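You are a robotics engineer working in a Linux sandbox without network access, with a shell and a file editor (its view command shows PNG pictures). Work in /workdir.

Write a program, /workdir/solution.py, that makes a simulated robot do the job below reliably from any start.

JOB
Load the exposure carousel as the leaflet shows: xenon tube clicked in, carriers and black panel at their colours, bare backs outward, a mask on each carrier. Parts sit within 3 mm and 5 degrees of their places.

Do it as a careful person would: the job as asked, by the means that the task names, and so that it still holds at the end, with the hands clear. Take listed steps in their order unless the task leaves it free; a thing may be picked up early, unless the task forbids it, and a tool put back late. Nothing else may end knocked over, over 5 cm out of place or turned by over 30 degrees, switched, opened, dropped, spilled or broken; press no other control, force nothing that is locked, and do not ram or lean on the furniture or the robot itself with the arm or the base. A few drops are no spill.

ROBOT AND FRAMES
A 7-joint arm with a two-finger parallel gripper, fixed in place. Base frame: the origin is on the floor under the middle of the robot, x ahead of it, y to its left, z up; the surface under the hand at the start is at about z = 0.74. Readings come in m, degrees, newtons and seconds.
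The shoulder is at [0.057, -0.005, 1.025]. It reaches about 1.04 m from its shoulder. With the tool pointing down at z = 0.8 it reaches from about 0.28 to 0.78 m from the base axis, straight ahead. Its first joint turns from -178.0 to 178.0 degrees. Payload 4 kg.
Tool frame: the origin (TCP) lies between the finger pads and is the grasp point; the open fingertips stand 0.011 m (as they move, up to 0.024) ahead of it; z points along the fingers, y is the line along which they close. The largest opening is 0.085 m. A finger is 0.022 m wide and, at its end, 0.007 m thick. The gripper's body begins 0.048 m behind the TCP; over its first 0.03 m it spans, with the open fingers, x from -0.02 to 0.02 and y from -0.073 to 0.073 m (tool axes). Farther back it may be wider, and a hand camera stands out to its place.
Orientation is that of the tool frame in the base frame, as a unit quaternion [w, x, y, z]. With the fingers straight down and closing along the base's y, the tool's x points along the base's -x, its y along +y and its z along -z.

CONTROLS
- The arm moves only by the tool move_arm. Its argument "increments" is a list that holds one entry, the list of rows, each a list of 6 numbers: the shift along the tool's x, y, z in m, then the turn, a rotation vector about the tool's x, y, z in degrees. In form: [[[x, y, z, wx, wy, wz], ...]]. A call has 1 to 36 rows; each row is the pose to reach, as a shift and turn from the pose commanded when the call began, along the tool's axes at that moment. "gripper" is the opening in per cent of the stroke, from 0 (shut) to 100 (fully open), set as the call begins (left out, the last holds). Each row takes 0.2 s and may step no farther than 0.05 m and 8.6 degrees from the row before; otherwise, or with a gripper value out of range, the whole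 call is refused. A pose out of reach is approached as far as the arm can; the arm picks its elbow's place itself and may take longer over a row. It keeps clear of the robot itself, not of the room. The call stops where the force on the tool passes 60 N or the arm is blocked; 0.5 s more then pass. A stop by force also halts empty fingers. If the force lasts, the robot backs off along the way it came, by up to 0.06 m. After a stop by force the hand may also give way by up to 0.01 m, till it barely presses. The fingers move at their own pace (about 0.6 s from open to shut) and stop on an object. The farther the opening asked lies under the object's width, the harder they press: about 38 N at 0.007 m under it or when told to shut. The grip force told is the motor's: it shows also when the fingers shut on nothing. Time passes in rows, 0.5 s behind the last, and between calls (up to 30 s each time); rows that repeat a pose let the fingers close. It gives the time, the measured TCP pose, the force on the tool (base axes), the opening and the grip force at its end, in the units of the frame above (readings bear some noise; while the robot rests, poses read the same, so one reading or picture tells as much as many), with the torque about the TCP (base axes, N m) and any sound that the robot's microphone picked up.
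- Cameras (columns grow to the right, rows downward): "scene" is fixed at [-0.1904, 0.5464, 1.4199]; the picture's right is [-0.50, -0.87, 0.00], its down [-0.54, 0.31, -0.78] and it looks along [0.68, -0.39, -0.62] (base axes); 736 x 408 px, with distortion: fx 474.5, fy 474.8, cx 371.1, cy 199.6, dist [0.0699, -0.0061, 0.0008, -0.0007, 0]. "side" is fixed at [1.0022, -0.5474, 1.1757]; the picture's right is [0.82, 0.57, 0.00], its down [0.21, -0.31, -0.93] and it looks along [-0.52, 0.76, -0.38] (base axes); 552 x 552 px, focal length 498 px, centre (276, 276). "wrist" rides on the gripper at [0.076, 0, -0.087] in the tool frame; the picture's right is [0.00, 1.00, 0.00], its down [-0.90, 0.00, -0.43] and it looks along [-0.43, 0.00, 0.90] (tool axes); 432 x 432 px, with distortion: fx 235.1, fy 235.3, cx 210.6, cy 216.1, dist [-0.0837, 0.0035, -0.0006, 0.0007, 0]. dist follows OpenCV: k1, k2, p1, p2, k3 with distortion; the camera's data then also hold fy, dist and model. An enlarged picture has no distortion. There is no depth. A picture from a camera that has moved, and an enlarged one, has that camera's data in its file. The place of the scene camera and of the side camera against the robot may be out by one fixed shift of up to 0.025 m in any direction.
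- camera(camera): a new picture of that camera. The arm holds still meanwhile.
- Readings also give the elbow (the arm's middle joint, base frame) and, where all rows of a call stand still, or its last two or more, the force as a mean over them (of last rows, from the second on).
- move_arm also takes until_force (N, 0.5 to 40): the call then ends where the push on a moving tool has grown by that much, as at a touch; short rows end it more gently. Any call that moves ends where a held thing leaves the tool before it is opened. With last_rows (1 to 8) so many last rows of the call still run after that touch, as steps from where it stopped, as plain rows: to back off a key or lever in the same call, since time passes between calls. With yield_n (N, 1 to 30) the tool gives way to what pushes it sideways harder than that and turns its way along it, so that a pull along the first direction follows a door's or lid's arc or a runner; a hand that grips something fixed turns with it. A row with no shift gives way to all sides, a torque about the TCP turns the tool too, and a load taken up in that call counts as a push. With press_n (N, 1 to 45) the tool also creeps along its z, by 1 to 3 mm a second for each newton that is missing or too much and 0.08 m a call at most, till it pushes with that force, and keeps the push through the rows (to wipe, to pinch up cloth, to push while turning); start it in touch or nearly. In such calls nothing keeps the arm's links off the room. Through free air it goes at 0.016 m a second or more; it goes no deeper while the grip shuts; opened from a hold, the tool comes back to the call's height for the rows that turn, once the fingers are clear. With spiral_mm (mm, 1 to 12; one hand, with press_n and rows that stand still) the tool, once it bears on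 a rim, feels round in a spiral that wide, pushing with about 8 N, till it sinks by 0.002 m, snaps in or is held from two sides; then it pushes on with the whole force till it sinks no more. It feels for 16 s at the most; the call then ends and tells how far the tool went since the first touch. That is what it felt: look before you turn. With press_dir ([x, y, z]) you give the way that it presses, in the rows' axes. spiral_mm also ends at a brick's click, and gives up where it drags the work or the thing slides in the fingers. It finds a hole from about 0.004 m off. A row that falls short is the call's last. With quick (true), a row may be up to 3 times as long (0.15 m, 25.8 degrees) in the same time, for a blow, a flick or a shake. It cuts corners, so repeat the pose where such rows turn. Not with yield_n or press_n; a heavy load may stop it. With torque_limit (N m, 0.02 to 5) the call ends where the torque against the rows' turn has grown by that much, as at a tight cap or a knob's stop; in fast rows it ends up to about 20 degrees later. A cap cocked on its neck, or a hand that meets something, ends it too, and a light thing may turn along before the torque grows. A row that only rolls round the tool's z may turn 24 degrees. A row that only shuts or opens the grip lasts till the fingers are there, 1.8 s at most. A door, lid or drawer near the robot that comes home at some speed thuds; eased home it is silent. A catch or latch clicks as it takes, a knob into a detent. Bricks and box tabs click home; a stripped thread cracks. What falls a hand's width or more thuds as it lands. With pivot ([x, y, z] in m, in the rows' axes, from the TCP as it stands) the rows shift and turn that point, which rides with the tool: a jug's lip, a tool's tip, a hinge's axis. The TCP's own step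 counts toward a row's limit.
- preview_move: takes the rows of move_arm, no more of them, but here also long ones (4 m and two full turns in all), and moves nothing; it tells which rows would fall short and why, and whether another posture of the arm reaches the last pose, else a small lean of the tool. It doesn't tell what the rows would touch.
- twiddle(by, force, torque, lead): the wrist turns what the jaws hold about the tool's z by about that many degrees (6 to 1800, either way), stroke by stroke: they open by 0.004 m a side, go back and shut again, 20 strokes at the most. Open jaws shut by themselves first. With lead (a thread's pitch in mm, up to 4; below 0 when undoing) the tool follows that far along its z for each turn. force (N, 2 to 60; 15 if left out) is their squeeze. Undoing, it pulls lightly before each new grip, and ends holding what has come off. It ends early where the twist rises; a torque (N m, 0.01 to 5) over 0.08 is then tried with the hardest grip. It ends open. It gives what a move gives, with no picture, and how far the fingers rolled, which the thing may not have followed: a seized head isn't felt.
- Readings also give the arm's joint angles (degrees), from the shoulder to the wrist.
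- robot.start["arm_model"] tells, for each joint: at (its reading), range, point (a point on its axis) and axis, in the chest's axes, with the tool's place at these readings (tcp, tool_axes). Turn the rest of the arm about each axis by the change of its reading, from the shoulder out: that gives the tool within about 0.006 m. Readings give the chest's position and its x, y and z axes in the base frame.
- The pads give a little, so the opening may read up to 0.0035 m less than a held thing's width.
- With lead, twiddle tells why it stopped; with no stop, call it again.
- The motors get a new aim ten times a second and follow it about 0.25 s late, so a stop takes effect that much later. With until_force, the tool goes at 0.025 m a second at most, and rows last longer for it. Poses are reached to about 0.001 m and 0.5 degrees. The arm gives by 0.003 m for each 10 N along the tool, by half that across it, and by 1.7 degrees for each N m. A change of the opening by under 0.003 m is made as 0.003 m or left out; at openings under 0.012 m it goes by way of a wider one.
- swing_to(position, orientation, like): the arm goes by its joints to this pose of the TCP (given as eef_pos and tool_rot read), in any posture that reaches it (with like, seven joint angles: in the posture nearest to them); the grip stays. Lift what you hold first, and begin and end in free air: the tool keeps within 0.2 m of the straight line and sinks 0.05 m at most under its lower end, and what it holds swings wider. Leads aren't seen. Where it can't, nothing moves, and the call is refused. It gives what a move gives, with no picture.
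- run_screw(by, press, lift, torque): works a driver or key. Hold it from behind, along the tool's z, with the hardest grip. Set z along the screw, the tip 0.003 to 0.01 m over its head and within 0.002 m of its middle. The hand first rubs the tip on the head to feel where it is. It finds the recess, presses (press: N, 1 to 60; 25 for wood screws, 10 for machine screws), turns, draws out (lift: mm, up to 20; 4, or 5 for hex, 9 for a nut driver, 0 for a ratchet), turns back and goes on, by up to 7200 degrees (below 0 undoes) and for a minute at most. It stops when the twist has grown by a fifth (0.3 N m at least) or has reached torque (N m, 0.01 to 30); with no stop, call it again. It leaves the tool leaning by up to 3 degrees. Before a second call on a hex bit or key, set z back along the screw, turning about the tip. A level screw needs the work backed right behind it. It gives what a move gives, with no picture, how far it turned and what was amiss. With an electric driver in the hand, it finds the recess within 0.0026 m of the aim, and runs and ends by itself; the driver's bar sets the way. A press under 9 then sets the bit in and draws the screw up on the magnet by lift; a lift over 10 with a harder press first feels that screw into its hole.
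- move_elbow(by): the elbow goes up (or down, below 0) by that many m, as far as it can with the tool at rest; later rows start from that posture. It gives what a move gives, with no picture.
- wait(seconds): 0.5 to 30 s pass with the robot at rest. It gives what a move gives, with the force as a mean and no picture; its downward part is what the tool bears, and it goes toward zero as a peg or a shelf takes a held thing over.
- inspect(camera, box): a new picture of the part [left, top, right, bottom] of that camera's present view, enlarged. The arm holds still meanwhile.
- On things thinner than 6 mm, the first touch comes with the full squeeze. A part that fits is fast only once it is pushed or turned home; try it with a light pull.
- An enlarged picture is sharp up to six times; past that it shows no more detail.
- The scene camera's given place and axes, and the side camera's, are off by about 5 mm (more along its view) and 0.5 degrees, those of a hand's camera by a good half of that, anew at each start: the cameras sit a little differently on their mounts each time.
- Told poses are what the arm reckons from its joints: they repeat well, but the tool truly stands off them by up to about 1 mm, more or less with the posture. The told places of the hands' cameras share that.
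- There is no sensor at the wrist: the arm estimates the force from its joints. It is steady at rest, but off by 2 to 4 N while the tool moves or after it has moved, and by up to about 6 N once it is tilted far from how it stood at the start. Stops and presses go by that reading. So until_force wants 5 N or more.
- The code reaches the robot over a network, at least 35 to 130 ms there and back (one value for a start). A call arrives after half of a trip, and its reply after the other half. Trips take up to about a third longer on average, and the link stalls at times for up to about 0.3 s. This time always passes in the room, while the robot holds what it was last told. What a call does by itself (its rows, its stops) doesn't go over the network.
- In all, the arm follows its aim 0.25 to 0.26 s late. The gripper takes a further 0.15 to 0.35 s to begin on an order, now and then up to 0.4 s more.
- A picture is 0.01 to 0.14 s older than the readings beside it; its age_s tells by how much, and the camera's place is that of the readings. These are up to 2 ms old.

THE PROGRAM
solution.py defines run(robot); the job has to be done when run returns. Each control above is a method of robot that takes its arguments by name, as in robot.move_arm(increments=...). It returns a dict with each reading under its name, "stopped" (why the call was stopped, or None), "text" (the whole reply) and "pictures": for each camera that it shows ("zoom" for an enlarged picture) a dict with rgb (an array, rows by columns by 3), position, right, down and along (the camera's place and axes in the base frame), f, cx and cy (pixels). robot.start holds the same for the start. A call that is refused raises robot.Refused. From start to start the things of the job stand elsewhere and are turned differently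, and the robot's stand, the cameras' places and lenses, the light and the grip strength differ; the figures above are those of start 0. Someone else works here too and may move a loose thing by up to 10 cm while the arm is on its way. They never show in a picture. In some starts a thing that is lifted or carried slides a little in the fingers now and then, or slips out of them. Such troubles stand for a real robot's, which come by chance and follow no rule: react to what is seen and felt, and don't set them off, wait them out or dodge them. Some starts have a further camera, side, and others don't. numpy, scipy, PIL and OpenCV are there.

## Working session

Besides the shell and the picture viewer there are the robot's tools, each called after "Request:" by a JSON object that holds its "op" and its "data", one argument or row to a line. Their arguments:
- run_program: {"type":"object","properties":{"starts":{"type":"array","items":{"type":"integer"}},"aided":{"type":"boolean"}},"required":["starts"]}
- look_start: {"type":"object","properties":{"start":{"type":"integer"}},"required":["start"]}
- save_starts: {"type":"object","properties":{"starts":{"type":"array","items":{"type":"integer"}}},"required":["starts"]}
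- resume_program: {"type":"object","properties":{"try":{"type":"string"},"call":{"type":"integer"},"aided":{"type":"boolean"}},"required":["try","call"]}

Start 0 reads:
time: 0.0
eef_pos: [0.5435, -0.0025, 1.0082]
tool_rot: [0.0, 0.0, 1.0, 0.0]
wrist_force: [0.0, 0.0, 0.0]
moment: [0.0, 0.0, 0.0]
grip_width: 0.0851
gripper_force: 0.1
joint angles: [-30.5, 34.9, -53.1, 79.2, 27.8, 79.4, 157.4]
elbow: [0.2602, -0.1271, 1.373]
chest position: [0.0, -0.0002, 1.0248]
chest axes: [[1.0, 0.0, 0.0], [0.0, 1.0, 0.0], [0.0, 0.0, 1.0]]
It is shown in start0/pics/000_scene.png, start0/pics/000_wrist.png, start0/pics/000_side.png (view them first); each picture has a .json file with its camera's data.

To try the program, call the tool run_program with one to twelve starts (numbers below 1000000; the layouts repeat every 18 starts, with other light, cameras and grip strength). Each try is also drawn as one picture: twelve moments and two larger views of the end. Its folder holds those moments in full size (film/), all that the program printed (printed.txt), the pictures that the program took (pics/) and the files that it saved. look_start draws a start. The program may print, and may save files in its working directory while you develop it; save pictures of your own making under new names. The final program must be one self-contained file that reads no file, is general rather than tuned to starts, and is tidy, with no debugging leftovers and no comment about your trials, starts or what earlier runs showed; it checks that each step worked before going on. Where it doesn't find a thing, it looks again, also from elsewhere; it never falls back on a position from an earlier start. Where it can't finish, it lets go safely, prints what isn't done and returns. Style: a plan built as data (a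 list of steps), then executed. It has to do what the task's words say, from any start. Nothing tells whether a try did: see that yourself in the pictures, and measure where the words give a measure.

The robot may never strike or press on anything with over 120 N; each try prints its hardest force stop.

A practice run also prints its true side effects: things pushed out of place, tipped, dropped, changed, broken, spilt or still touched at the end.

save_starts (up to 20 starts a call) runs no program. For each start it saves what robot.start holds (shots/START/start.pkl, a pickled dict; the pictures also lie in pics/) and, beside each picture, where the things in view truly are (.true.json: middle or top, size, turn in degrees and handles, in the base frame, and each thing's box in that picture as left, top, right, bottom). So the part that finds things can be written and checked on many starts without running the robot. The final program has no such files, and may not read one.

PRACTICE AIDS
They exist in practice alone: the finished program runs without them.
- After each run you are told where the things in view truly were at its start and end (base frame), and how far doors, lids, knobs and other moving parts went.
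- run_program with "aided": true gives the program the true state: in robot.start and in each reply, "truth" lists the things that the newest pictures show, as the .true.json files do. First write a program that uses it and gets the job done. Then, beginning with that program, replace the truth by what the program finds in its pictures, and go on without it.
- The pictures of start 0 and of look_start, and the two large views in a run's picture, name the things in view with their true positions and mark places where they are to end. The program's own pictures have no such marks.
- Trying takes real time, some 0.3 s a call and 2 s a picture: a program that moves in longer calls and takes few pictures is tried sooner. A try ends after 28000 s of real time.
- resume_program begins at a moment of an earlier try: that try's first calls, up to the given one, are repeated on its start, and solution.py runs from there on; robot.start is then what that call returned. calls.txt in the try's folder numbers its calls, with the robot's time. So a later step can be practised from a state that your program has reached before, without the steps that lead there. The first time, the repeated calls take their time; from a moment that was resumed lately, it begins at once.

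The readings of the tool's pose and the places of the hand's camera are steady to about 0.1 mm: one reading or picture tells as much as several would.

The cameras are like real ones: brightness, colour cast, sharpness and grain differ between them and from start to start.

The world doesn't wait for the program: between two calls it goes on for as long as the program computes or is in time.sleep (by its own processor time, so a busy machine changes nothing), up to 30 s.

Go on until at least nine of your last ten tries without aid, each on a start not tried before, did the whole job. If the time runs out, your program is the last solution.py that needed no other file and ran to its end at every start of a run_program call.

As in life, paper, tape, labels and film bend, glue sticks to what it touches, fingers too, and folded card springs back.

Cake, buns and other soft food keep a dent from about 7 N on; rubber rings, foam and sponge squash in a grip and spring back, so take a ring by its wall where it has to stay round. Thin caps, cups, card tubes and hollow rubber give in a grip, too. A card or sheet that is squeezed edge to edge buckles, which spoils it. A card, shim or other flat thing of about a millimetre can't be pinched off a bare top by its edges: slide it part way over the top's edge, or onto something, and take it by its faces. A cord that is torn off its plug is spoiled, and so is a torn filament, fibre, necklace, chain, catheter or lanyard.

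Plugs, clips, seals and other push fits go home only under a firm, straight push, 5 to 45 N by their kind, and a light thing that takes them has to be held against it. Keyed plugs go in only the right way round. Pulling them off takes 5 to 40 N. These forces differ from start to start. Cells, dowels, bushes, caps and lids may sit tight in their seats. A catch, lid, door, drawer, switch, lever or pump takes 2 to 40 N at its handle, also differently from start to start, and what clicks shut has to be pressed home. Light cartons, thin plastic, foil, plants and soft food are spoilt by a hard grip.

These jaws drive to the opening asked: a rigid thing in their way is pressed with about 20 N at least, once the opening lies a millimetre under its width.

```bash
cd /workdir; ls -laR . | head -50; cat start0/pics/*.json; nproc; free -g; python3 -V
```

```text
.:
total 16
drwxr-xr-x  4 agent agent 4096 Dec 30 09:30 .
drwxr-xr-x 22 root  root  4096 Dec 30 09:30 ..
drwxr-xr-x  2 agent agent 4096 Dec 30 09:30 pics
drwxr-xr-x  3 agent agent 4096 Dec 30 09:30 start0

./pics:
total 8
drwxr-xr-x 2 agent agent 4096 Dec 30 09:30 .
drwxr-xr-x 4 agent agent 4096 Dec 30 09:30 ..

./start0:
total 12
drwxr-xr-x 3 agent agent 4096 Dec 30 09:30 .
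drwxr-xr-x 4 agent agent 4096 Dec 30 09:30 ..
drwxr-xr-x 2 agent agent 4096 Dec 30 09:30 pics

./start0/pics:
total 1148
drwxr-xr-x 2 agent agent   4096 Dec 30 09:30 .
drwxr-xr-x 3 agent agent   4096 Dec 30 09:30 ..
-rw-r--r-- 1 agent agent    276 Jan  1  1970 000_scene.json
-rw-r--r-- 1 agent agent 406748 Jan  1  1970 000_scene.png
-rw-r--r-- 1 agent agent    197 Jan  1  1970 000_side.json
-rw-r--r-- 1 agent agent 489671 Jan  1  1970 000_side.png
-rw-r--r-- 1 agent agent    275 Jan  1  1970 000_wrist.json
-rw-r--r-- 1 agent agent 251718 Jan  1  1970 000_wrist.png
{"position": [-0.1904, 0.5464, 1.4199], "right": [-0.4989, -0.8667, 0.0], "down": [-0.538, 0.3097, -0.784], "along": [0.6794, -0.3911, -0.6208], "f": 474.5, "cx": 371.1, "cy": 199.6, "fy": 474.8, "dist": [0.0699, -0.0061, 0.0008, -0.0007, 0], "model": "radial", "age_s": 0.02}{"position": [1.0022, -0.5474, 1.1757], "right": [0.8242, 0.5663, 0.0], "down": [0.2125, -0.3094, -0.9269], "along": [-0.5249, 0.764, -0.3753], "f": 498.2, "cx": 276.0, "cy": 276.0, "age_s": 0.033}{"position": [0.4668, -0.0026, 1.0947], "right": [0.0005, 1.0, 0.0009], "down": [0.9034, -0.0008, 0.4288], "along": [0.4288, 0.0007, -0.9034], "f": 235.1, "cx": 210.6, "cy": 216.1, "fy": 235.3, "dist": [-0.0837, 0.0035, -0.0006, 0.0007, 0], "model": "radial", "age_s": 0.016}2
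               total        used        free      shared  buff/cache   available
Mem:               3           0           3           0           0           3
Swap:              0           0           0
Python 3.13.15
```

View /workdir/start0/pics/000_scene.png

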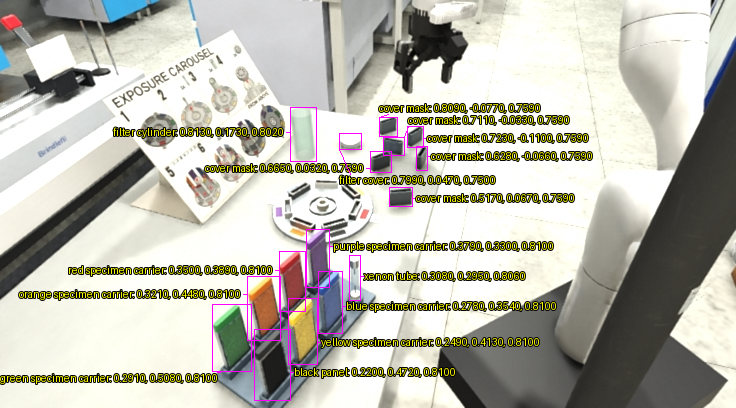

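View /workdir/start0/pics/000_wrist.png

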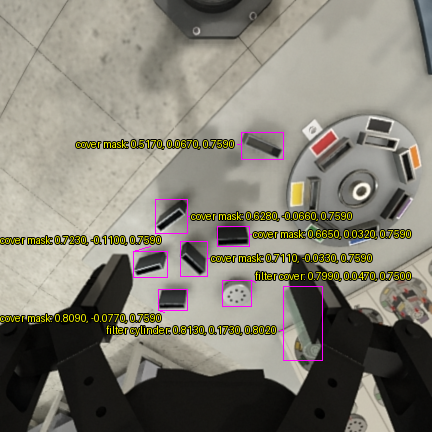

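View /workdir/start0/pics/000_side.png

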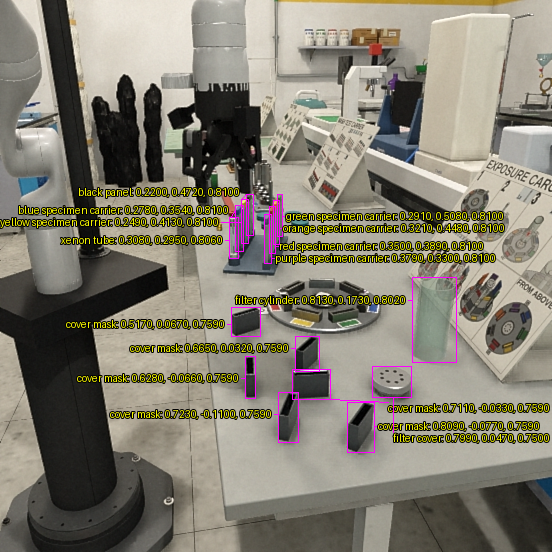

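Request:
{"op": "save_starts", "data": {
  "starts": [0,1,2,3,4,5,6,7,8,9,10,11,12,13,14,15,16,17]
}}

```text
shots/0: start.pkl, pics/000_scene.true.json, pics/000_wrist.true.json, pics/000_side.true.json
shots/1: start.pkl, pics/000_scene.true.json, pics/000_wrist.true.json, pics/000_side.true.json
shots/2: start.pkl, pics/000_scene.true.json, pics/000_wrist.true.json, pics/000_side.true.json
shots/3: start.pkl, pics/000_scene.true.json, pics/000_wrist.true.json, pics/000_side.true.json
shots/4: start.pkl, pics/000_scene.true.json, pics/000_wrist.true.json, pics/000_side.true.json
shots/5: start.pkl, pics/000_scene.true.json, pics/000_wrist.true.json, pics/000_side.true.json
shots/6: start.pkl, pics/000_scene.true.json, pics/000_wrist.true.json, pics/000_side.true.json
shots/7: start.pkl, pics/000_scene.true.json, pics/000_wrist.true.json, pics/000_side.true.json
shots/8: start.pkl, pics/000_scene.true.json, pics/000_wrist.true.json, pics/000_side.true.json
shots/9: start.pkl, pics/000_scene.true.json, pics/000_wrist.true.json, pics/000_side.true.json
shots/10: start.pkl, pics/000_scene.true.json, pics/000_wrist.true.json, pics/000_side.true.json
shots/11: start.pkl, pics/000_scene.true.json, pics/000_wrist.true.json, pics/000_side.true.json
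shots/12: start.pkl, pics/000_scene.true.json, pics/000_wrist.true.json, pics/000_side.true.json
shots/13: start.pkl, pics/000_scene.true.json, pics/000_wrist.true.json, pics/000_side.true.json
shots/14: start.pkl, pics/000_scene.true.json, pics/000_wrist.true.json, pics/000_side.true.json
shots/15: start.pkl, pics/000_scene.true.json, pics/000_wrist.true.json, pics/000_side.true.json
shots/16: start.pkl, pics/000_scene.true.json, pics/000_wrist.true.json, pics/000_side.true.json
shots/17: start.pkl, pics/000_scene.true.json, pics/000_wrist.true.json, pics/000_side.true.json
```

```bash
cd /workdir; ls -R shots | head -40; cat shots/0/pics/*scene.true.json; pip list 2>/dev/null
```

```text
shots:
0
1
10
11
12
13
14
15
16
17
2
3
4
5
6
7
8
9

shots/0:
pics
start.pkl

shots/0/pics:
000_scene.json
000_scene.png
000_scene.true.json
000_side.json
000_side.png
000_side.true.json
000_wrist.json
000_wrist.png
000_wrist.true.json

shots/1:
pics
start.pkl

shots/1/pics:
{"time_s": 0.0, "things": [{"name": "red specimen carrier", "centre": [0.35, 0.389, 0.81], "size": [0.045, 0.008, 0.12], "yaw": -64.0, "tilt": 0, "foot_top_z": [0.75, 0.87], "box": [279, 251, 305, 311]}, {"name": "cover mask", "centre": [0.665, 0.032, 0.759], "size": [0.05, 0.013, 0.038], "yaw": 93.0, "tilt": 0, "foot_top_z": [0.74, 0.778], "box": [370, 151, 391, 172]}, {"name": "yellow specimen carrier", "centre": [0.249, 0.413, 0.81], "size": [0.045, 0.008, 0.12], "yaw": -64.0, "tilt": 0, "foot_top_z": [0.75, 0.87], "box": [288, 298, 317, 364]}, {"name": "cover mask", "centre": [0.628, -0.066, 0.759], "size": [0.05, 0.013, 0.038], "yaw": -52.0, "tilt": 0, "foot_top_z": [0.74, 0.778], "box": [416, 146, 427, 170]}, {"name": "green specimen carrier", "centre": [0.291, 0.508, 0.81], "size": [0.045, 0.008, 0.12], "yaw":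 -64.0, "tilt": 0, "foot_top_z": [0.75, 0.87], "box": [212, 304, 251, 371]}, {"name": "cover mask", "centre": [0.723, -0.11, 0.759], "size": [0.05, 0.013, 0.038], "yaw": -71.0, "tilt": 0, "foot_top_z": [0.74, 0.778], "box": [407, 126, 423, 147]}, {"name": "blue specimen carrier", "centre": [0.278, 0.354, 0.81], "size": [0.045, 0.008, 0.12], "yaw": -64.0, "tilt": 0, "foot_top_z": [0.75, 0.87], "box": [318, 271, 342, 333]}, {"name": "cover mask", "centre": [0.517, 0.067, 0.759], "size": [0.05, 0.013, 0.038], "yaw": 69.0, "tilt": 0, "foot_top_z": [0.74, 0.778], "box": [389, 187, 412, 206]}, {"name": "purple specimen carrier", "centre": [0.379, 0.33, 0.81], "size": [0.045, 0.008, 0.12], "yaw": -64.0, "tilt": 0, "foot_top_z": [0.75, 0.87], "box": [306, 229, 329, 287]}, {"name": "cover mask", "centre": [0.711, -0.033, 0.759], "size": [0.05, 0.013, 0.038], "yaw": 40.0, "tilt": 0, "foot_top_z": [0.74, 0.778], "box": [383, 137, 404, 155]}, {"name": "orange specimen carrier", "centre": [0.321, 0.448, 0.81], "size": [0.045, 0.008, 0.12], "yaw": -64.0, "tilt": 0, "foot_top_z": [0.75, 0.87], "box": [247, 276, 280, 340]}, {"name": "cover mask", "centre": [0.809, -0.077, 0.759], "size": [0.05, 0.013, 0.038], "yaw": -87.0, "tilt": 0, "foot_top_z": [0.74, 0.778], "box": [379, 117, 397, 136]}, {"name": "black panel", "centre": [0.22, 0.472, 0.81], "size": [0.045, 0.008, 0.12], "yaw": -64.0, "tilt": 0, "foot_top_z": [0.75, 0.87], "box": [254, 329, 290, 400]}, {"name": "filter cylinder", "centre": [0.813, 0.173, 0.802], "size": [0.054, 0.054, 0.125], "yaw": -89.0, "tilt": 0, "foot_top_z": [0.74, 0.865], "box": [290, 107, 316, 161]}, {"name": "filter cover", "centre": [0.799, 0.047, 0.75], "size": [0.056, 0.056, 0.02], "yaw": 139.0, "tilt": 0, "foot_top_z": [0.74, 0.76], "box": [339, 133, 361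, 149]}, {"name": "xenon tube", "centre": [0.308, 0.295, 0.806], "size": [0.016, 0.016, 0.112], "yaw": -64.0, "tilt": 0, "foot_top_z": [0.75, 0.862], "box": [349, 255, 360, 300]}]}
```

```bash
cd /workdir; cat > tools.py <<'E'
import pickle, json, numpy as np, cv2
def load(s): return pickle.load(open(f'/workdir/shots/{s}/start.pkl','rb'))
def montage(ims, cols, out, scale=1):
    ims=[cv2.imread(i) if isinstance(i,str) else i for i in ims]
    h=max(i.shape[0] for i in ims); w=max(i.shape[1] for i in ims)
    rows=(len(ims)+cols-1)//cols
    M=np.zeros((rows*h,cols*w,3),np.uint8)
    for k,i in enumerate(ims):
        M[k//cols*h:k//cols*h+i.shape[0],k%cols*w:k%cols*w+i.shape[1]]=i
    if scale!=1: M=cv2.resize(M,None,fx=scale,fy=scale,interpolation=cv2.INTER_AREA if scale<1 else cv2.INTER_CUBIC)
    cv2.imwrite(out,M)
E
python3 -c "
from tools import *
s=load(0)
for k,v in s.items():
    if k!='pictures': print(k,v)
print({k:{a:b for a,b in v.items() if a!='rgb'} for k,v in s['pictures'].items()})
for i in range(18):
    s=load(i); print(i,s['eef_pos'],s['tool_rot'],list(s['pictures']), s['pictures']['scene']['position'],s['pictures']['scene']['rgb'].shape, s['pictures']['wrist']['f'], s['arm_model'] and '')
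montage([f'shots/{i}/pics/000_scene.png' for i in range(9)],3,'m1.png',0.9)
montage([f'shots/{i}/pics/000_scene.png' for i in range(9,18)],3,'m2.png',0.9)
"; python3 -c "import cv2,scipy,numpy;print(cv2.__version__,scipy.__version__,numpy.__version__)"
```

```text
stopped None
text time: 0.0
eef_pos: [0.5435, -0.0025, 1.0082]
tool_rot: [0.0, 0.0, 1.0, 0.0]
wrist_force: [0.0, 0.0, 0.0]
moment: [0.0, 0.0, 0.0]
grip_width: 0.0851
gripper_force: 0.1
joint angles: [-30.5, 34.9, -53.1, 79.2, 27.8, 79.4, 157.4]
elbow: [0.2602, -0.1271, 1.373]
chest position: [0.0, -0.0002, 1.0248]
chest axes: [[1.0, 0.0, 0.0], [0.0, 1.0, 0.0], [0.0, 0.0, 1.0]]
time 0.0
eef_pos [0.5435, -0.0025, 1.0082]
tool_rot [0.0, 0.0, 1.0, 0.0]
wrist_force [0.0, 0.0, 0.0]
moment [0.0, 0.0, 0.0]
grip_width 0.0851
gripper_force 0.1
joint angles [-30.5, 34.9, -53.1, 79.2, 27.8, 79.4, 157.4]
elbow [0.2602, -0.1271, 1.373]
chest position [0.0, -0.0002, 1.0248]
chest axes [[1.0, 0.0, 0.0], [0.0, 1.0, 0.0], [0.0, 0.0, 1.0]]
arm_model {'at': [-30.49, 34.91, -53.13, 79.25, 27.79, 79.36, 157.41], 'range': [[-175.0, 175.0], [-126.0, 126.0], [-175.0, 175.0], [2.0, 145.0], [-175.0, 175.0], [-117.0, 117.0], [-175.0, 175.0]], 'point': [[0.06, 0.0, -0.1284], [0.0573, -0.0046, 0.0], [0.1578, -0.0712, 0.1725], [0.2599, -0.1269, 0.348], [0.4473, -0.0427, 0.3125], [0.5434, -0.0025, 0.2929], [0.5434, -0.0024, 0.1255]], 'axis': [[0.0, 0.0, 1.0], [0.5073, 0.8617, 0.0], [-0.4932, 0.2904, -0.82], [-0.261, 0.8499, 0.4579], [-0.9073, -0.3779, 0.1844], [-0.3846, 0.9231, -0.0004], [-0.0005, 0.0003, 1.0]], 'slides': [False, False, False, False, False, False, False], 'tcp': [0.5434, -0.0024, -0.0166], 'tool_axes': [[-1.0, -0.0005, -0.0005], [-0.0005, 1.0, -0.0003], [0.0005, -0.0003, -1.0]]}
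{'scene': {'position': array([-0.1904,  0.5464,  1.4199]), 'right': array([-0.4989, -0.8667,  0.    ]), 'down': array([-0.538 ,  0.3097, -0.784 ]), 'along': array([ 0.6794, -0.3911, -0.6208]), 'f': 474.5, 'cx': 371.1, 'cy': 199.6, 'fy': 474.8, 'dist': array([ 0.0699, -0.0061,  0.0008, -0.0007,  0.    ]), 'model': 'radial', 'age_s': 0.02}, 'wrist': {'position': array([ 0.4668, -0.0026,  1.0947]), 'right': array([5.e-04, 1.e+00, 9.e-04]), 'down': array([ 9.034e-01, -8.000e-04,  4.288e-01]), 'along': array([ 4.288e-01,  7.000e-04, -9.034e-01]), 'f': 235.1, 'cx': 210.6, 'cy': 216.1, 'fy': 235.3, 'dist': array([-0.0837,  0.0035, -0.0006,  0.0007,  0.    ]), 'model': 'radial', 'age_s': 0.016}, 'side': {'position': array([ 1.0022, -0.5474,  1.1757]), 'right': array([0.8242, 0.5663, 0.    ]), 'down': array([ 0.2125, -0.3094, -0.9269]), 'along': array([-0.5249,  0.764 , -0.3753]), 'f': 498.2, 'cx': 276.0, 'cy': 276.0, 'age_s': 0.033}}
0 [0.5435, -0.0025, 1.0082] [0.0, 0.0, 1.0, 0.0] ['scene', 'wrist', 'side'] [-0.1904  0.5464  1.4199] (408, 736, 3) 235.1 
1 [0.2324, 0.397, 1.0723] [0.0, -0.002, 1.0, 0.0] ['scene', 'wrist', 'side'] [ 0.8096 -0.3645  1.4082] (408, 736, 3) 235.1 
2 [0.2175, 0.44, 1.0382] [0.0, 0.0, 1.0, 0.0] ['scene', 'wrist', 'side'] [ 0.3188 -0.5487  1.8057] (408, 736, 3) 235.1 
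3 [0.5419, 0.0377, 0.9867] [0.0, 0.0, 1.0, 0.0] ['scene', 'wrist', 'side'] [-0.2135  0.3645  1.4439] (408, 736, 3) 235.1 
4 [0.4507, 0.0266, 1.0608] [0.001, 0.001, 1.0, 0.001] ['scene', 'wrist', 'side'] [-0.3227  0.4565  1.4432] (408, 736, 3) 235.1 
5 [0.455, 0.0672, 1.0823] [0.0, 0.0, 1.0, 0.0] ['scene', 'wrist', 'side'] [ 1.2058 -0.9447  1.8294] (408, 736, 3) 235.1 
6 [0.468, 0.2745, 1.0641] [-0.001, 0.0, 1.0, -0.001] ['scene', 'wrist', 'side'] [ 0.6668 -0.3704  1.5875] (408, 736, 3) 235.1 
7 [0.028, 0.459, 1.0424] [0.0, 0.0, 1.0, 0.0] ['scene', 'wrist', 'side'] [ 0.6629 -0.3561  1.3774] (408, 736, 3) 235.1 
8 [0.3085, 0.3159, 1.0519] [0.0, 0.0, 1.0, -0.001] ['scene', 'wrist', 'side'] [ 0.4418 -0.4006  1.5278] (408, 736, 3) 235.1 
9 [0.1461, 0.4361, 1.0029] [0.0, 0.0, 1.0, 0.001] ['scene', 'wrist', 'side'] [ 0.6803 -0.3589  1.4633] (408, 736, 3) 235.1 
10 [0.4294, 0.1654, 1.0686] [0.0, 0.0, 1.0, 0.0] ['scene', 'wrist', 'side'] [ 0.5339 -0.7221  1.7304] (408, 736, 3) 235.1 
11 [0.486, -0.0056, 0.997] [0.002, 0.0, 1.0, 0.0] ['scene', 'wrist', 'side'] [-0.8137  0.6895  1.7023] (408, 736, 3) 235.1 
12 [0.256, 0.3822, 1.0376] [0.0, 0.0, 1.0, 0.0] ['scene', 'wrist', 'side'] [ 0.5181 -0.8067  1.6726] (408, 736, 3) 235.1 
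13 [0.4716, 0.2705, 0.9885] [0.0, 0.0, 1.0, 0.0] ['scene', 'wrist', 'side'] [-0.2662  0.4144  1.4678] (408, 736, 3) 235.1 
14 [0.0581, 0.4569, 1.021] [0.0, 0.0, 1.0, 0.001] ['scene', 'wrist', 'side'] [ 0.679  -0.1529  1.6274] (408, 736, 3) 235.1 
15 [0.3021, 0.2962, 0.9952] [0.0, 0.0, 1.0, 0.001] ['scene', 'wrist', 'side'] [-0.2777  0.5772  1.3776] (408, 736, 3) 235.1 
16 [0.2551, 0.3824, 1.0442] [0.0, -0.001, 1.0, 0.0] ['scene', 'wrist', 'side'] [ 0.5837 -0.3251  1.6454] (408, 736, 3) 235.1 
17 [0.3081, 0.3519, 1.0898] [0.0, 0.0, 1.0, 0.0] ['scene', 'wrist', 'side'] [-0.2605  0.3627  1.5508] (408, 736, 3) 235.1 
4.12.0 1.16.1 2.3.5
```

View /workdir/m1.png

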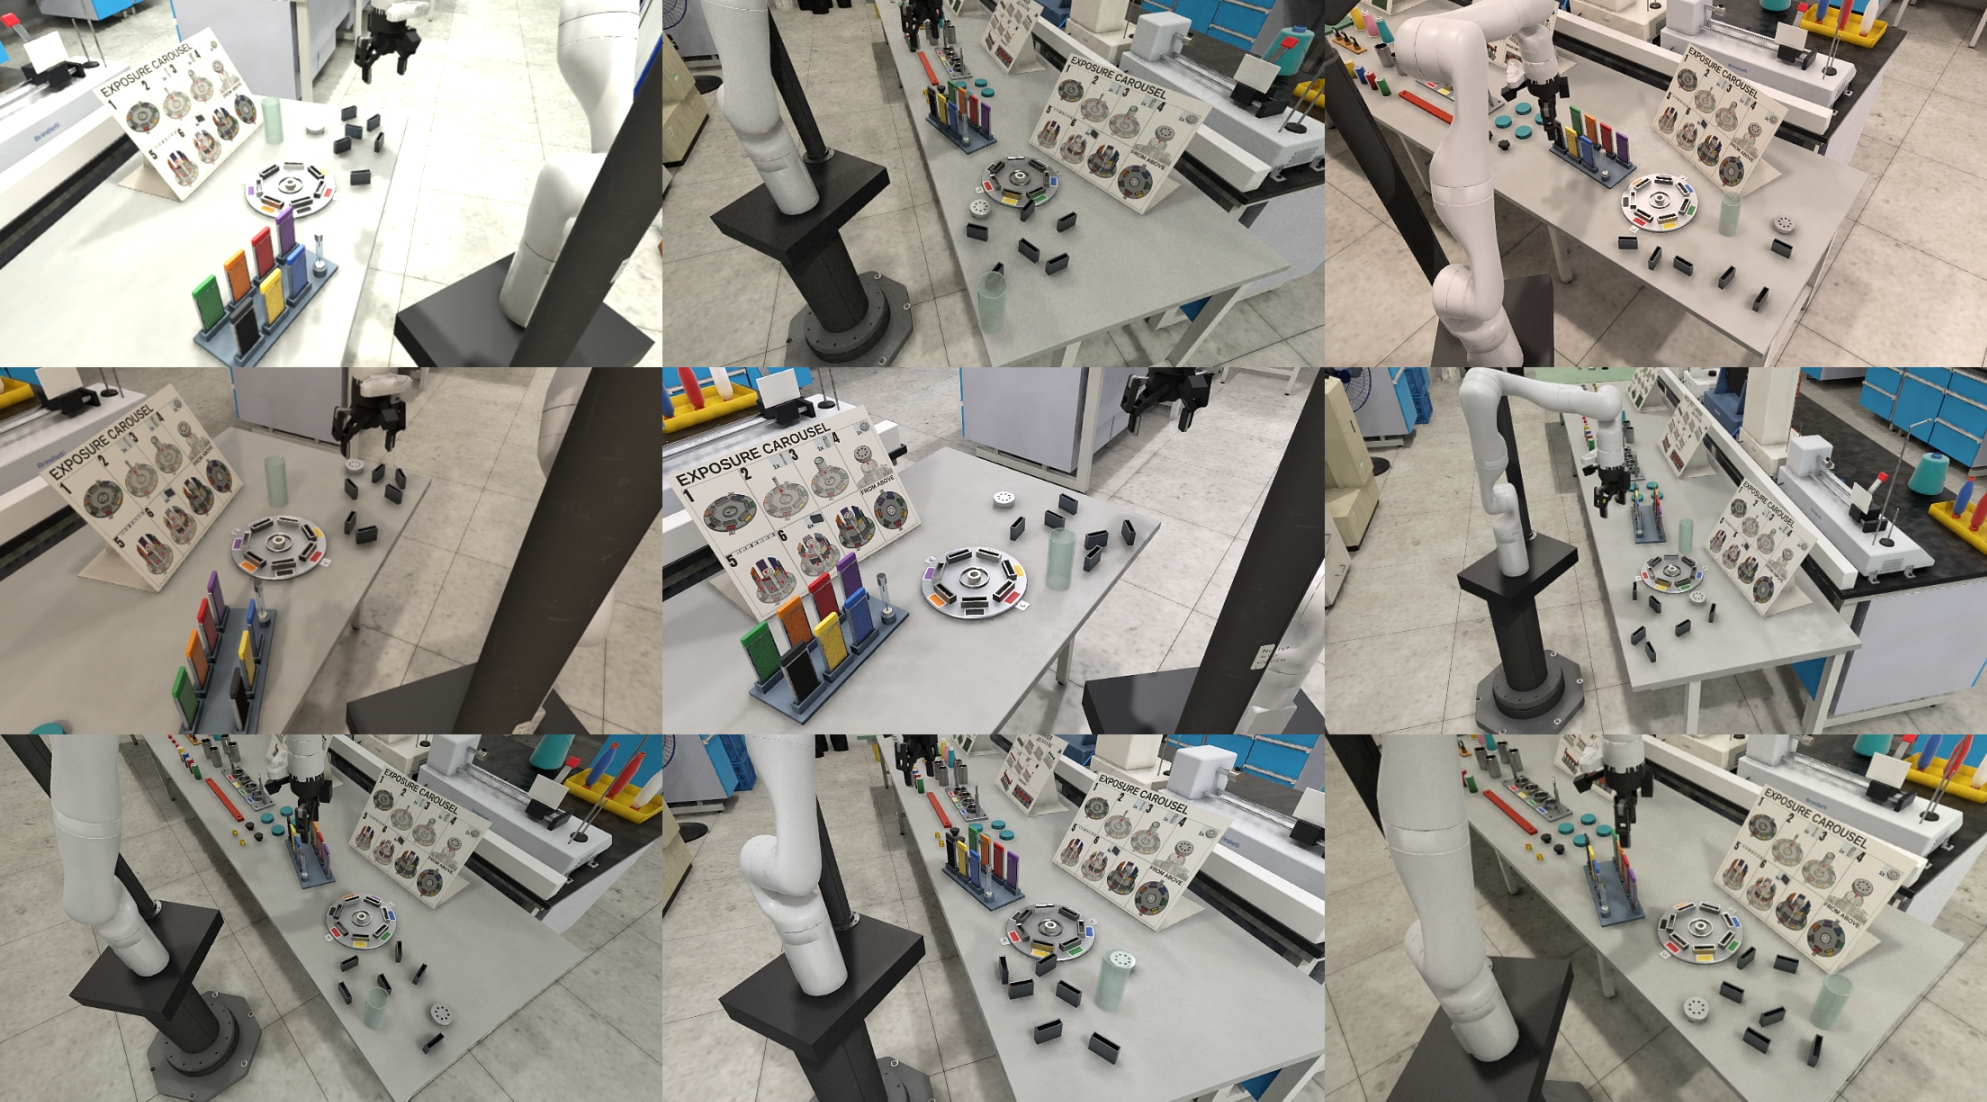

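View /workdir/m2.png

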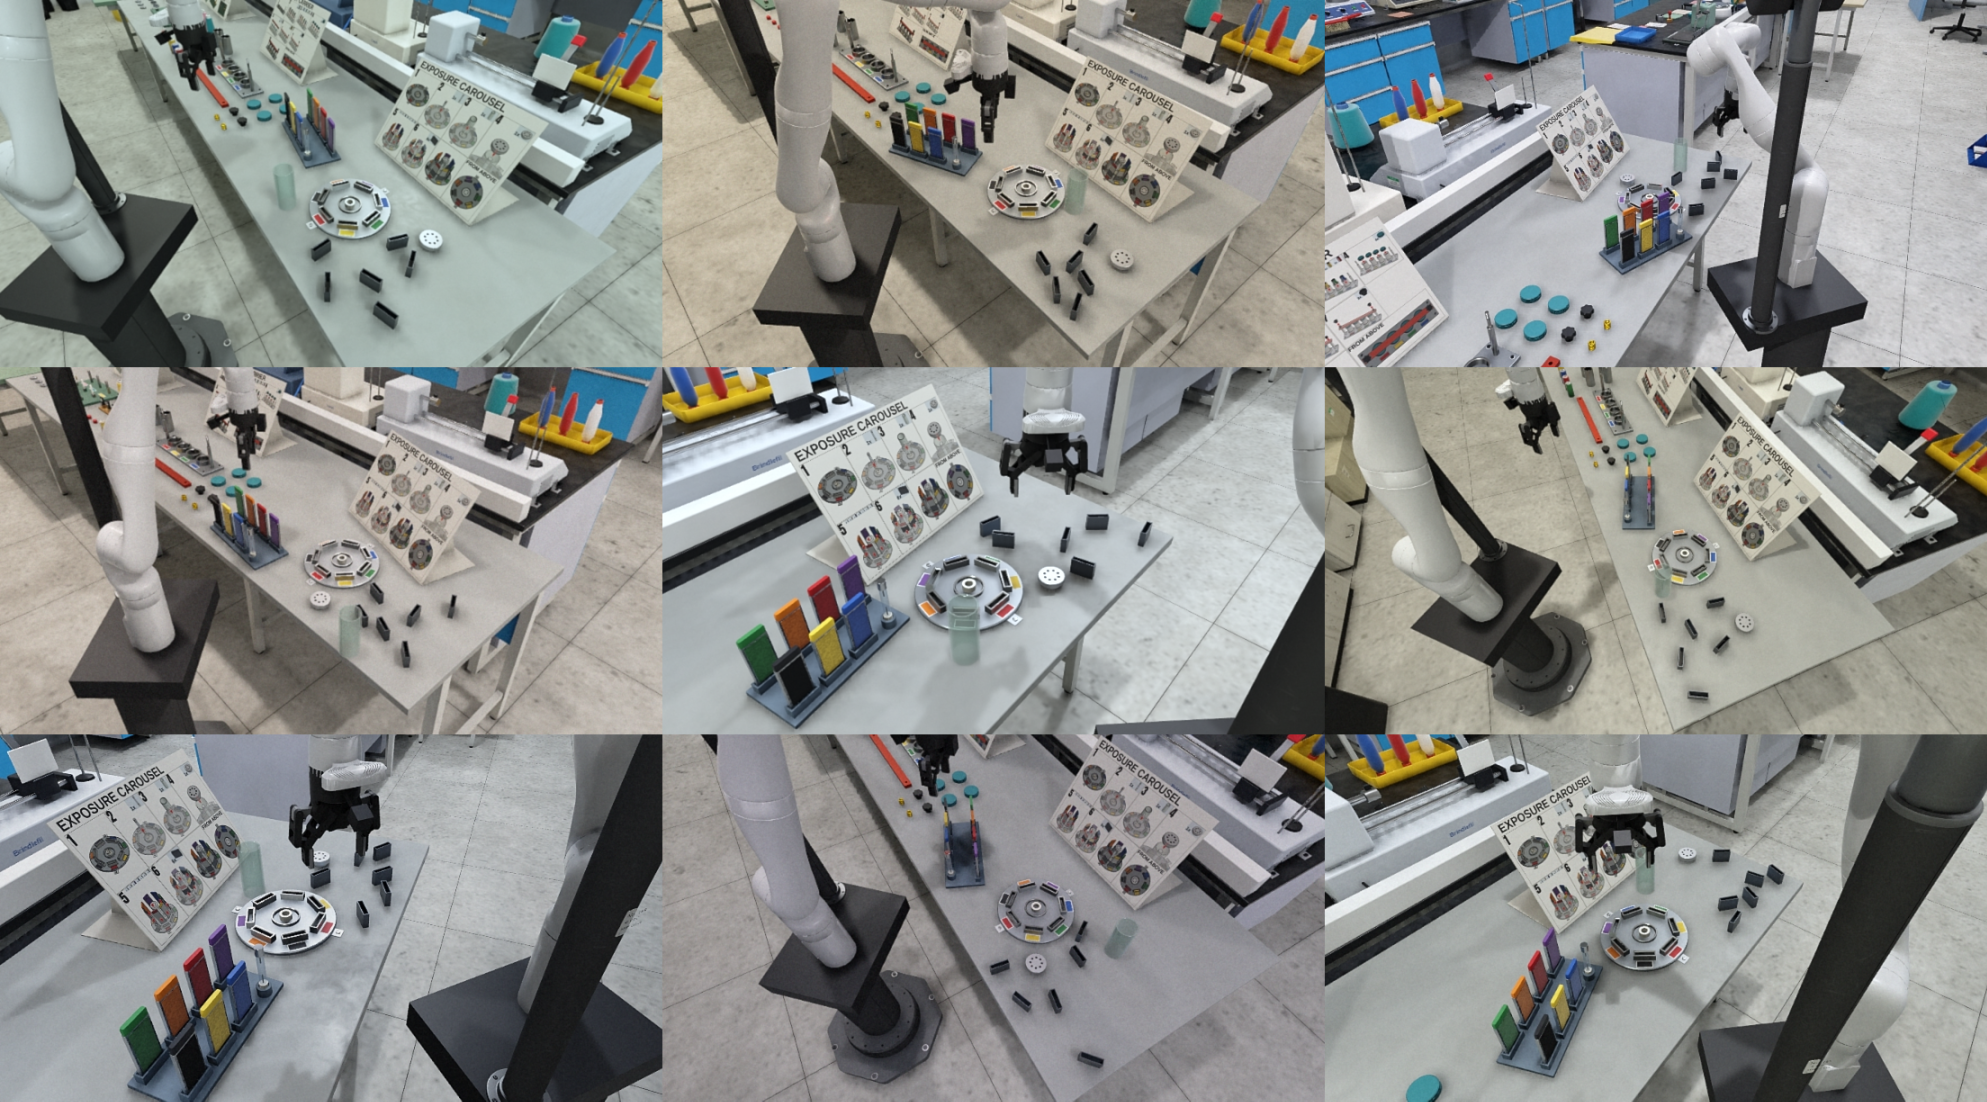

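```bash
cd /workdir; cat > solution.py <<'E'
import numpy as np
def run(robot):
    for box in ([0,45,290,270],[0,60,150,180],[110,40,260,160],[40,150,190,270],[130,100,280,220],[280,190,420,290],[90,190,300,400],[350,120,540,260]):
        r=robot.inspect(camera='scene',box=box)
        print(r['text'])
        print({k:v for k,v in r['pictures']['zoom'].items() if k!='rgb'}, r['pictures']['zoom']['rgb'].shape)
E
python3 -c "
from tools import *
for s in range(18):
    T={}
    for c in ['scene','wrist','side']:
        for t in json.load(open(f'shots/{s}/pics/000_{c}.true.json'))['things']:
            T[(t['name'],tuple(t['centre']))]=t
    print(s)
    for k in sorted(T): 
        if k[0] in('cover mask','filter cylinder','filter cover','xenon tube','black panel','purple specimen carrier') or 'carrier' not in k[0]: print('   ',k[0][:12],k[1],T[k]['yaw'],end=';')
    print()
"
```

```text
0
    black panel (0.22, 0.472, 0.81) -64.0;    cover mask (0.517, 0.067, 0.759) 69.0;    cover mask (0.628, -0.066, 0.759) -52.0;    cover mask (0.665, 0.032, 0.759) 93.0;    cover mask (0.711, -0.033, 0.759) 40.0;    cover mask (0.723, -0.11, 0.759) -71.0;    cover mask (0.809, -0.077, 0.759) -87.0;    filter cover (0.799, 0.047, 0.75) 139.0;    filter cylin (0.813, 0.173, 0.802) -89.0;    purple speci (0.379, 0.33, 0.81) -64.0;    xenon tube (0.308, 0.295, 0.806) -64.0;
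1
    black panel (0.149, 0.5, 0.81) -26.0;    cover mask (0.537, 0.099, 0.759) -171.0;    cover mask (0.618, 0.221, 0.759) 81.0;    cover mask (0.628, 0.008, 0.759) -99.0;    cover mask (0.668, 0.103, 0.759) -18.0;    cover mask (0.72, 0.226, 0.759) 59.0;    cover mask (0.737, 0.097, 0.759) -127.0;    filter cover (0.504, 0.178, 0.75) 165.0;    filter cylin (0.662, -0.072, 0.802) 20.0;    purple speci (0.362, 0.486, 0.81) -26.0;    xenon tube (0.327, 0.414, 0.806) -26.0;
2
    black panel (0.204, 0.672, 0.81) -49.0;    cover mask (0.369, 0.265, 0.759) 169.0;    cover mask (0.431, 0.204, 0.759) -126.0;    cover mask (0.498, 0.169, 0.759) -44.0;    cover mask (0.597, 0.117, 0.759) -141.0;    cover mask (0.661, 0.046, 0.759) -136.0;    cover mask (0.761, 0.18, 0.759) -43.0;    filter cover (0.798, 0.262, 0.75) 108.0;    filter cylin (0.645, 0.28, 0.802) 1.0;    purple speci (0.394, 0.574, 0.81) -49.0;    xenon tube (0.333, 0.522, 0.806) -49.0;
3
    black panel (0.181, 0.382, 0.81) -21.0;    cover mask (0.54, 0.028, 0.759) 90.0;    cover mask (0.597, 0.047, 0.759) 140.0;    cover mask (0.673, -0.103, 0.759) -158.0;    cover mask (0.731, -0.005, 0.759) 8.0;    cover mask (0.734, -0.152, 0.759) 173.0;    cover mask (0.779, -0.105, 0.759) 126.0;    filter cover (0.844, -0.058, 0.75) -138.0;    filter cylin (0.762, 0.189, 0.802) -36.0;    purple speci (0.395, 0.388, 0.81) -21.0;    xenon tube (0.367, 0.313, 0.806) -21.0;
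4
    black panel (0.196, 0.668, 0.81) -38.0;    cover mask (0.457, 0.11, 0.759) 132.0;    cover mask (0.521, 0.08, 0.759) 100.0;    cover mask (0.537, -0.002, 0.759) -4.0;    cover mask (0.594, 0.249, 0.759) 141.0;    cover mask (0.61, 0.155, 0.759) 39.0;    cover mask (0.677, 0.103, 0.759) -147.0;    filter cover (0.733, 0.257, 0.75) 155.0;    filter cylin (0.412, 0.198, 0.802) -152.0;    purple speci (0.401, 0.609, 0.81) -38.0;    xenon tube (0.351, 0.546, 0.806) -38.0;
5
    black panel (0.211, 0.548, 0.81) -53.0;    cover mask (0.5, 0.101, 0.759) -58.0;    cover mask (0.591, 0.078, 0.759) -24.0;    cover mask (0.622, -0.065, 0.759) -99.0;    cover mask (0.686, -0.1, 0.759) -37.0;    cover mask (0.72, 0.032, 0.759) -111.0;    cover mask (0.766, 0.139, 0.759) 106.0;    filter cover (0.691, 0.185, 0.75) -3.0;    filter cylin (0.518, 0.418, 0.802) -167.0;    purple speci (0.394, 0.44, 0.81) -53.0;    xenon tube (0.331, 0.391, 0.806) -53.0;
6
    black panel (0.304, 0.57, 0.81) -60.0;    cover mask (0.61, 0.094, 0.759) 40.0;    cover mask (0.614, 0.004, 0.759) 129.0;    cover mask (0.713, 0.048, 0.759) -56.0;    cover mask (0.742, 0.161, 0.759) 96.0;    cover mask (0.804, 0.1, 0.759) 65.0;    cover mask (0.841, -0.078, 0.759) 47.0;    filter cover (0.862, 0.001, 0.75) 42.0;    filter cylin (0.695, -0.042, 0.802) 6.0;    purple speci (0.471, 0.438, 0.81) -60.0;    xenon tube (0.401, 0.398, 0.806) -60.0;
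7
    black panel (0.072, 0.506, 0.81) -28.0;    cover mask (0.403, 0.181, 0.759) -56.0;    cover mask (0.459, 0.148, 0.759) -139.0;    cover mask (0.481, 0.238, 0.759) 63.0;    cover mask (0.545, 0.075, 0.759) 48.0;    cover mask (0.551, 0.179, 0.759) -15.0;    cover mask (0.645, 0.088, 0.759) -12.0;    filter cover (0.628, 0.33, 0.75) 34.0;    filter cylin (0.624, 0.211, 0.802) -165.0;    purple speci (0.285, 0.484, 0.81) -28.0;    xenon tube (0.248, 0.413, 0.806) -28.0;
8
    black panel (0.15, 0.555, 0.81) -68.0;    cover mask (0.547, 0.138, 0.759) 154.0;    cover mask (0.586, 0.239, 0.759) 48.0;    cover mask (0.59, 0.027, 0.759) -32.0;    cover mask (0.628, 0.084, 0.759) 25.0;    cover mask (0.677, 0.228, 0.759) 164.0;    cover mask (0.701, 0.015, 0.759) -111.0;    filter cover (0.469, 0.093, 0.75) 69.0;    filter cylin (0.736, 0.1, 0.802) -47.0;    purple speci (0.298, 0.401, 0.81) -68.0;    xenon tube (0.224, 0.371, 0.806) -68.0;
9
    black panel (0.303, 0.635, 0.81) -55.0;    cover mask (0.546, 0.133, 0.759) -128.0;    cover mask (0.584, 0.041, 0.759) -78.0;    cover mask (0.673, 0.077, 0.759) 157.0;    cover mask (0.713, 0.006, 0.759) -27.0;    cover mask (0.72, 0.197, 0.759) 30.0;    cover mask (0.756, 0.142, 0.759) -98.0;    filter cover (0.8, 0.226, 0.75) -56.0;    filter cylin (0.411, 0.277, 0.802) -21.0;    purple speci (0.481, 0.518, 0.81) -55.0;    xenon tube (0.416, 0.472, 0.806) -55.0;
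10
    black panel (0.117, 0.451, 0.81) -21.0;    cover mask (0.565, 0.036, 0.759) -62.0;    cover mask (0.596, -0.039, 0.759) 95.0;    cover mask (0.641, -0.08, 0.759) -108.0;    cover mask (0.641, 0.046, 0.759) -127.0;    cover mask (0.665, -0.012, 0.759) 117.0;    cover mask (0.685, 0.139, 0.759) -121.0;    filter cover (0.757, 0.067, 0.75) -140.0;    filter cylin (0.647, 0.247, 0.802) 108.0;    purple speci (0.331, 0.455, 0.81) -21.0;    xenon tube (0.302, 0.38, 0.806) -21.0;
11
    black panel (0.247, 0.429, 0.81) -70.0;    cover mask (0.427, 0.142, 0.759) 84.0;    cover mask (0.567, 0.035, 0.759) 82.0;    cover mask (0.602, -0.072, 0.759) -119.0;    cover mask (0.637, 0.13, 0.759) -58.0;    cover mask (0.675, -0.036, 0.759) 69.0;    cover mask (0.735, -0.085, 0.759) 168.0;    filter cover (0.704, 0.301, 0.75) 136.0;    filter cylin (0.728, 0.081, 0.802) 9.0;    purple speci (0.39, 0.271, 0.81) -70.0;    xenon tube (0.314, 0.243, 0.806) -70.0;
12
    black panel (0.125, 0.448, 0.81) -49.0;    cover mask (0.567, 0.073, 0.759) 115.0;    cover mask (0.609, 0.158, 0.759) 118.0;    cover mask (0.62, 0.03, 0.759) 112.0;    cover mask (0.668, -0.048, 0.759) 93.0;    cover mask (0.701, 0.078, 0.759) -123.0;    cover mask (0.803, 0.114, 0.759) 74.0;    filter cover (0.459, 0.131, 0.75) -146.0;    filter cylin (0.536, -0.023, 0.802) -49.0;    purple speci (0.315, 0.351, 0.81) -49.0;    xenon tube (0.254, 0.298, 0.806) -49.0;
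13
    black panel (0.232, 0.678, 0.81) -37.0;    cover mask (0.513, 0.164, 0.759) -123.0;    cover mask (0.612, 0.183, 0.759) -21.0;    cover mask (0.619, -0.002, 0.759) -34.0;    cover mask (0.622, 0.324, 0.759) 76.0;    cover mask (0.672, 0.096, 0.759) -93.0;    cover mask (0.674, 0.351, 0.759) -59.0;    filter cover (0.494, 0.234, 0.75) -24.0;    filter cylin (0.318, 0.418, 0.802) 4.0;    purple speci (0.439, 0.624, 0.81) -37.0;    xenon tube (0.391, 0.56, 0.806) -37.0;
14
    black panel (0.223, 0.647, 0.81) -66.0;    cover mask (0.559, 0.183, 0.759) 123.0;    cover mask (0.655, 0.171, 0.759) -40.0;    cover mask (0.656, 0.083, 0.759) 107.0;    cover mask (0.697, 0.276, 0.759) 36.0;    cover mask (0.728, 0.016, 0.759) -161.0;    cover mask (0.748, 0.163, 0.759) -114.0;    filter cover (0.793, 0.254, 0.75) 0.0;    filter cylin (0.529, 0.259, 0.802) -143.0;    purple speci (0.376, 0.498, 0.81) -66.0;    xenon tube (0.303, 0.466, 0.806) -66.0;
15
    black panel (0.155, 0.592, 0.81) -48.0;    cover mask (0.407, 0.182, 0.759) -11.0;    cover mask (0.454, 0.097, 0.759) -17.0;    cover mask (0.523, 0.066, 0.759) 93.0;    cover mask (0.579, 0.208, 0.759) 101.0;    cover mask (0.626, 0.008, 0.759) -80.0;    cover mask (0.634, 0.072, 0.759) -44.0;    filter cover (0.675, 0.169, 0.75) 116.0;    filter cylin (0.617, 0.366, 0.802) -138.0;    purple speci (0.348, 0.5, 0.81) -48.0;    xenon tube (0.289, 0.446, 0.806) -48.0;
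16
    black panel (0.206, 0.499, 0.81) -70.0;    cover mask (0.493, 0.057, 0.759) -145.0;    cover mask (0.569, -0.018, 0.759) -26.0;    cover mask (0.648, 0.004, 0.759) -59.0;    cover mask (0.684, 0.217, 0.759) -103.0;    cover mask (0.685, 0.139, 0.759) -47.0;    cover mask (0.746, -0.108, 0.759) 176.0;    filter cover (0.583, 0.092, 0.75) -126.0;    filter cylin (0.779, 0.193, 0.802) -94.0;    purple speci (0.35, 0.342, 0.81) -70.0;    xenon tube (0.275, 0.314, 0.806) -70.0;
17
    black panel (0.145, 0.518, 0.81) -23.0;    cover mask (0.448, 0.066, 0.759) -40.0;    cover mask (0.516, 0.065, 0.759) -83.0;    cover mask (0.532, 0.0, 0.759) 17.0;    cover mask (0.604, -0.036, 0.759) 55.0;    cover mask (0.616, -0.101, 0.759) -155.0;    cover mask (0.722, 0.033, 0.759) 84.0;    filter cover (0.748, 0.133, 0.75) -106.0;    filter cylin (0.624, 0.277, 0.802) 138.0;    purple speci (0.358, 0.515, 0.81) -23.0;    xenon tube (0.328, 0.441, 0.806) -23.0;
```

Request:
{"op": "run_program", "data": {
  "starts": [4],
  "aided": true
}}

```text
start 4: the program ran to its end; ended at 0 s after 8 calls; force stops 0; side effects: none; picture: runs/002_start4/film.png
truly, at the start (base frame, m): red specimen carrier middle [0.349, 0.649, 0.81], turned -38.0 degrees; cover mask middle [0.457, 0.11, 0.759], turned 132.0 degrees; yellow specimen carrier middle [0.248, 0.627, 0.81], turned -38.0 degrees; cover mask middle [0.521, 0.08, 0.759], turned 100.0 degrees; green specimen carrier middle [0.245, 0.731, 0.81], turned -38.0 degrees; cover mask middle [0.537, -0.002, 0.759], turned -4.0 degrees; blue specimen carrier middle [0.299, 0.586, 0.81], turned -38.0 degrees; cover mask middle [0.594, 0.249, 0.759], turned 141.0 degrees; purple specimen carrier middle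 [0.401, 0.609, 0.81], turned -38.0 degrees; cover mask middle [0.61, 0.155, 0.759], turned 39.0 degrees; orange specimen carrier middle [0.297, 0.69, 0.81], turned -38.0 degrees; cover mask middle [0.677, 0.103, 0.759], turned -147.0 degrees; black panel middle [0.196, 0.668, 0.81], turned -38.0 degrees; filter cylinder middle [0.412, 0.198, 0.802], turned -152.0 degrees; filter cover middle [0.733, 0.257, 0.75], turned 155.0 degrees; xenon tube middle [0.351, 0.546, 0.806], turned -38.0 degrees
truly, at the end (base frame, m): red specimen carrier middle [0.349, 0.649, 0.81], turned -38.0 degrees; cover mask middle [0.457, 0.11, 0.759], turned 132.0 degrees; yellow specimen carrier middle [0.248, 0.627, 0.81], turned -38.0 degrees; cover mask middle [0.521, 0.08, 0.759], turned 100.0 degrees; green specimen carrier middle [0.245, 0.731, 0.81], turned -38.0 degrees; cover mask middle [0.537, -0.002, 0.759], turned -4.0 degrees; blue specimen carrier middle [0.299, 0.586, 0.81], turned -38.0 degrees; cover mask middle [0.594, 0.249, 0.759], turned 141.0 degrees; purple specimen carrier middle [0.401, 0.609, 0.81], turned -38.0 degrees; cover mask middle [0.61, 0.155, 0.759], turned 39.0 degrees; orange specimen carrier middle [0.297, 0.69, 0.81], turned -38.0 degrees; cover mask middle [0.677, 0.103, 0.759], turned -147.0 degrees; black panel middle [0.196, 0.668, 0.81], turned -38.0 degrees; filter cylinder middle [0.412, 0.198, 0.802], turned -152.0 degrees; filter cover middle [0.733, 0.257, 0.75], turned 155.0 degrees; xenon tube middle [0.351, 0.546, 0.806], turned -38.0 degrees
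1.83 times; it has an f, cx and cy of its own
{'position': array([-0.3227,  0.4565,  1.4432]), 'right': array([-0.1637, -0.9865,  0.    ]), 'down': array([-0.6058,  0.1005, -0.7893]), 'along': array([ 0.7786, -0.1292, -0.614 ]), 'f': 1002.6, 'cx': 681.8, 'cy': 281.1, 'age_s': 0.073} (410, 736, 3)
3.46 times; it has an f, cx and cy of its own
{'position': array([-0.3227,  0.4565,  1.4432]), 'right': array([-0.1637, -0.9865,  0.    ]), 'down': array([-0.6058,  0.1005, -0.7893]), 'along': array([ 0.7786, -0.1292, -0.614 ]), 'f': 1894.7, 'cx': 1288.6, 'cy': 475.9, 'age_s': 0.103} (410, 736, 3)
3.44 times; it has an f, cx and cy of its own
{'position': array([-0.3227,  0.4565,  1.4432]), 'right': array([-0.1637, -0.9865,  0.    ]), 'down': array([-0.6058,  0.1005, -0.7893]), 'along': array([ 0.7786, -0.1292, -0.614 ]), 'f': 1880.6, 'cx': 998.5, 'cy': 543.5, 'age_s': 0.086} (410, 736, 3)
3.45 times; it has an f, cx and cy of its own
{'position': array([-0.3227,  0.4565,  1.4432]), 'right': array([-0.1637, -0.9865,  0.    ]), 'down': array([-0.6058,  0.1005, -0.7893]), 'along': array([ 0.7786, -0.1292, -0.614 ]), 'f': 1885.8, 'cx': 1233.5, 'cy': 169.4, 'age_s': 0.07} (410, 736, 3)
3.43 times; it has an f, cx and cy of its own
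{'position': array([-0.3227,  0.4565,  1.4432]), 'right': array([-0.1637, -0.9865,  0.    ]), 'down': array([-0.6058,  0.1005, -0.7893]), 'along': array([ 0.7786, -0.1292, -0.614 ]), 'f': 1876.8, 'cx': 931.1, 'cy': 339.8, 'age_s': 0.063} (410, 736, 3)
4.10 times; it has an f, cx and cy of its own
{'position': array([-0.3227,  0.4565,  1.4432]), 'right': array([-0.1637, -0.9865,  0.    ]), 'down': array([-0.6058,  0.1005, -0.7893]), 'along': array([ 0.7786, -0.1292, -0.614 ]), 'f': 2246.6, 'cx': 454.1, 'cy': 39.4, 'age_s': 0.093} (410, 736, 3)
1.97 times; it has an f, cx and cy of its own
{'position': array([-0.3227,  0.4565,  1.4432]), 'right': array([-0.1637, -0.9865,  0.    ]), 'down': array([-0.6058,  0.1005, -0.7893]), 'along': array([ 0.7786, -0.1292, -0.614 ]), 'f': 1080.0, 'cx': 709.6, 'cy': 18.8, 'age_s': 0.076} (410, 736, 3)
2.93 times; it has an f, cx and cy of its own
{'position': array([-0.3227,  0.4565,  1.4432]), 'right': array([-0.1637, -0.9865,  0.    ]), 'down': array([-0.6058,  0.1005, -0.7893]), 'along': array([ 0.7786, -0.1292, -0.614 ]), 'f': 1604.0, 'cx': 152.8, 'cy': 232.8, 'age_s': 0.079} (410, 736, 3)
```

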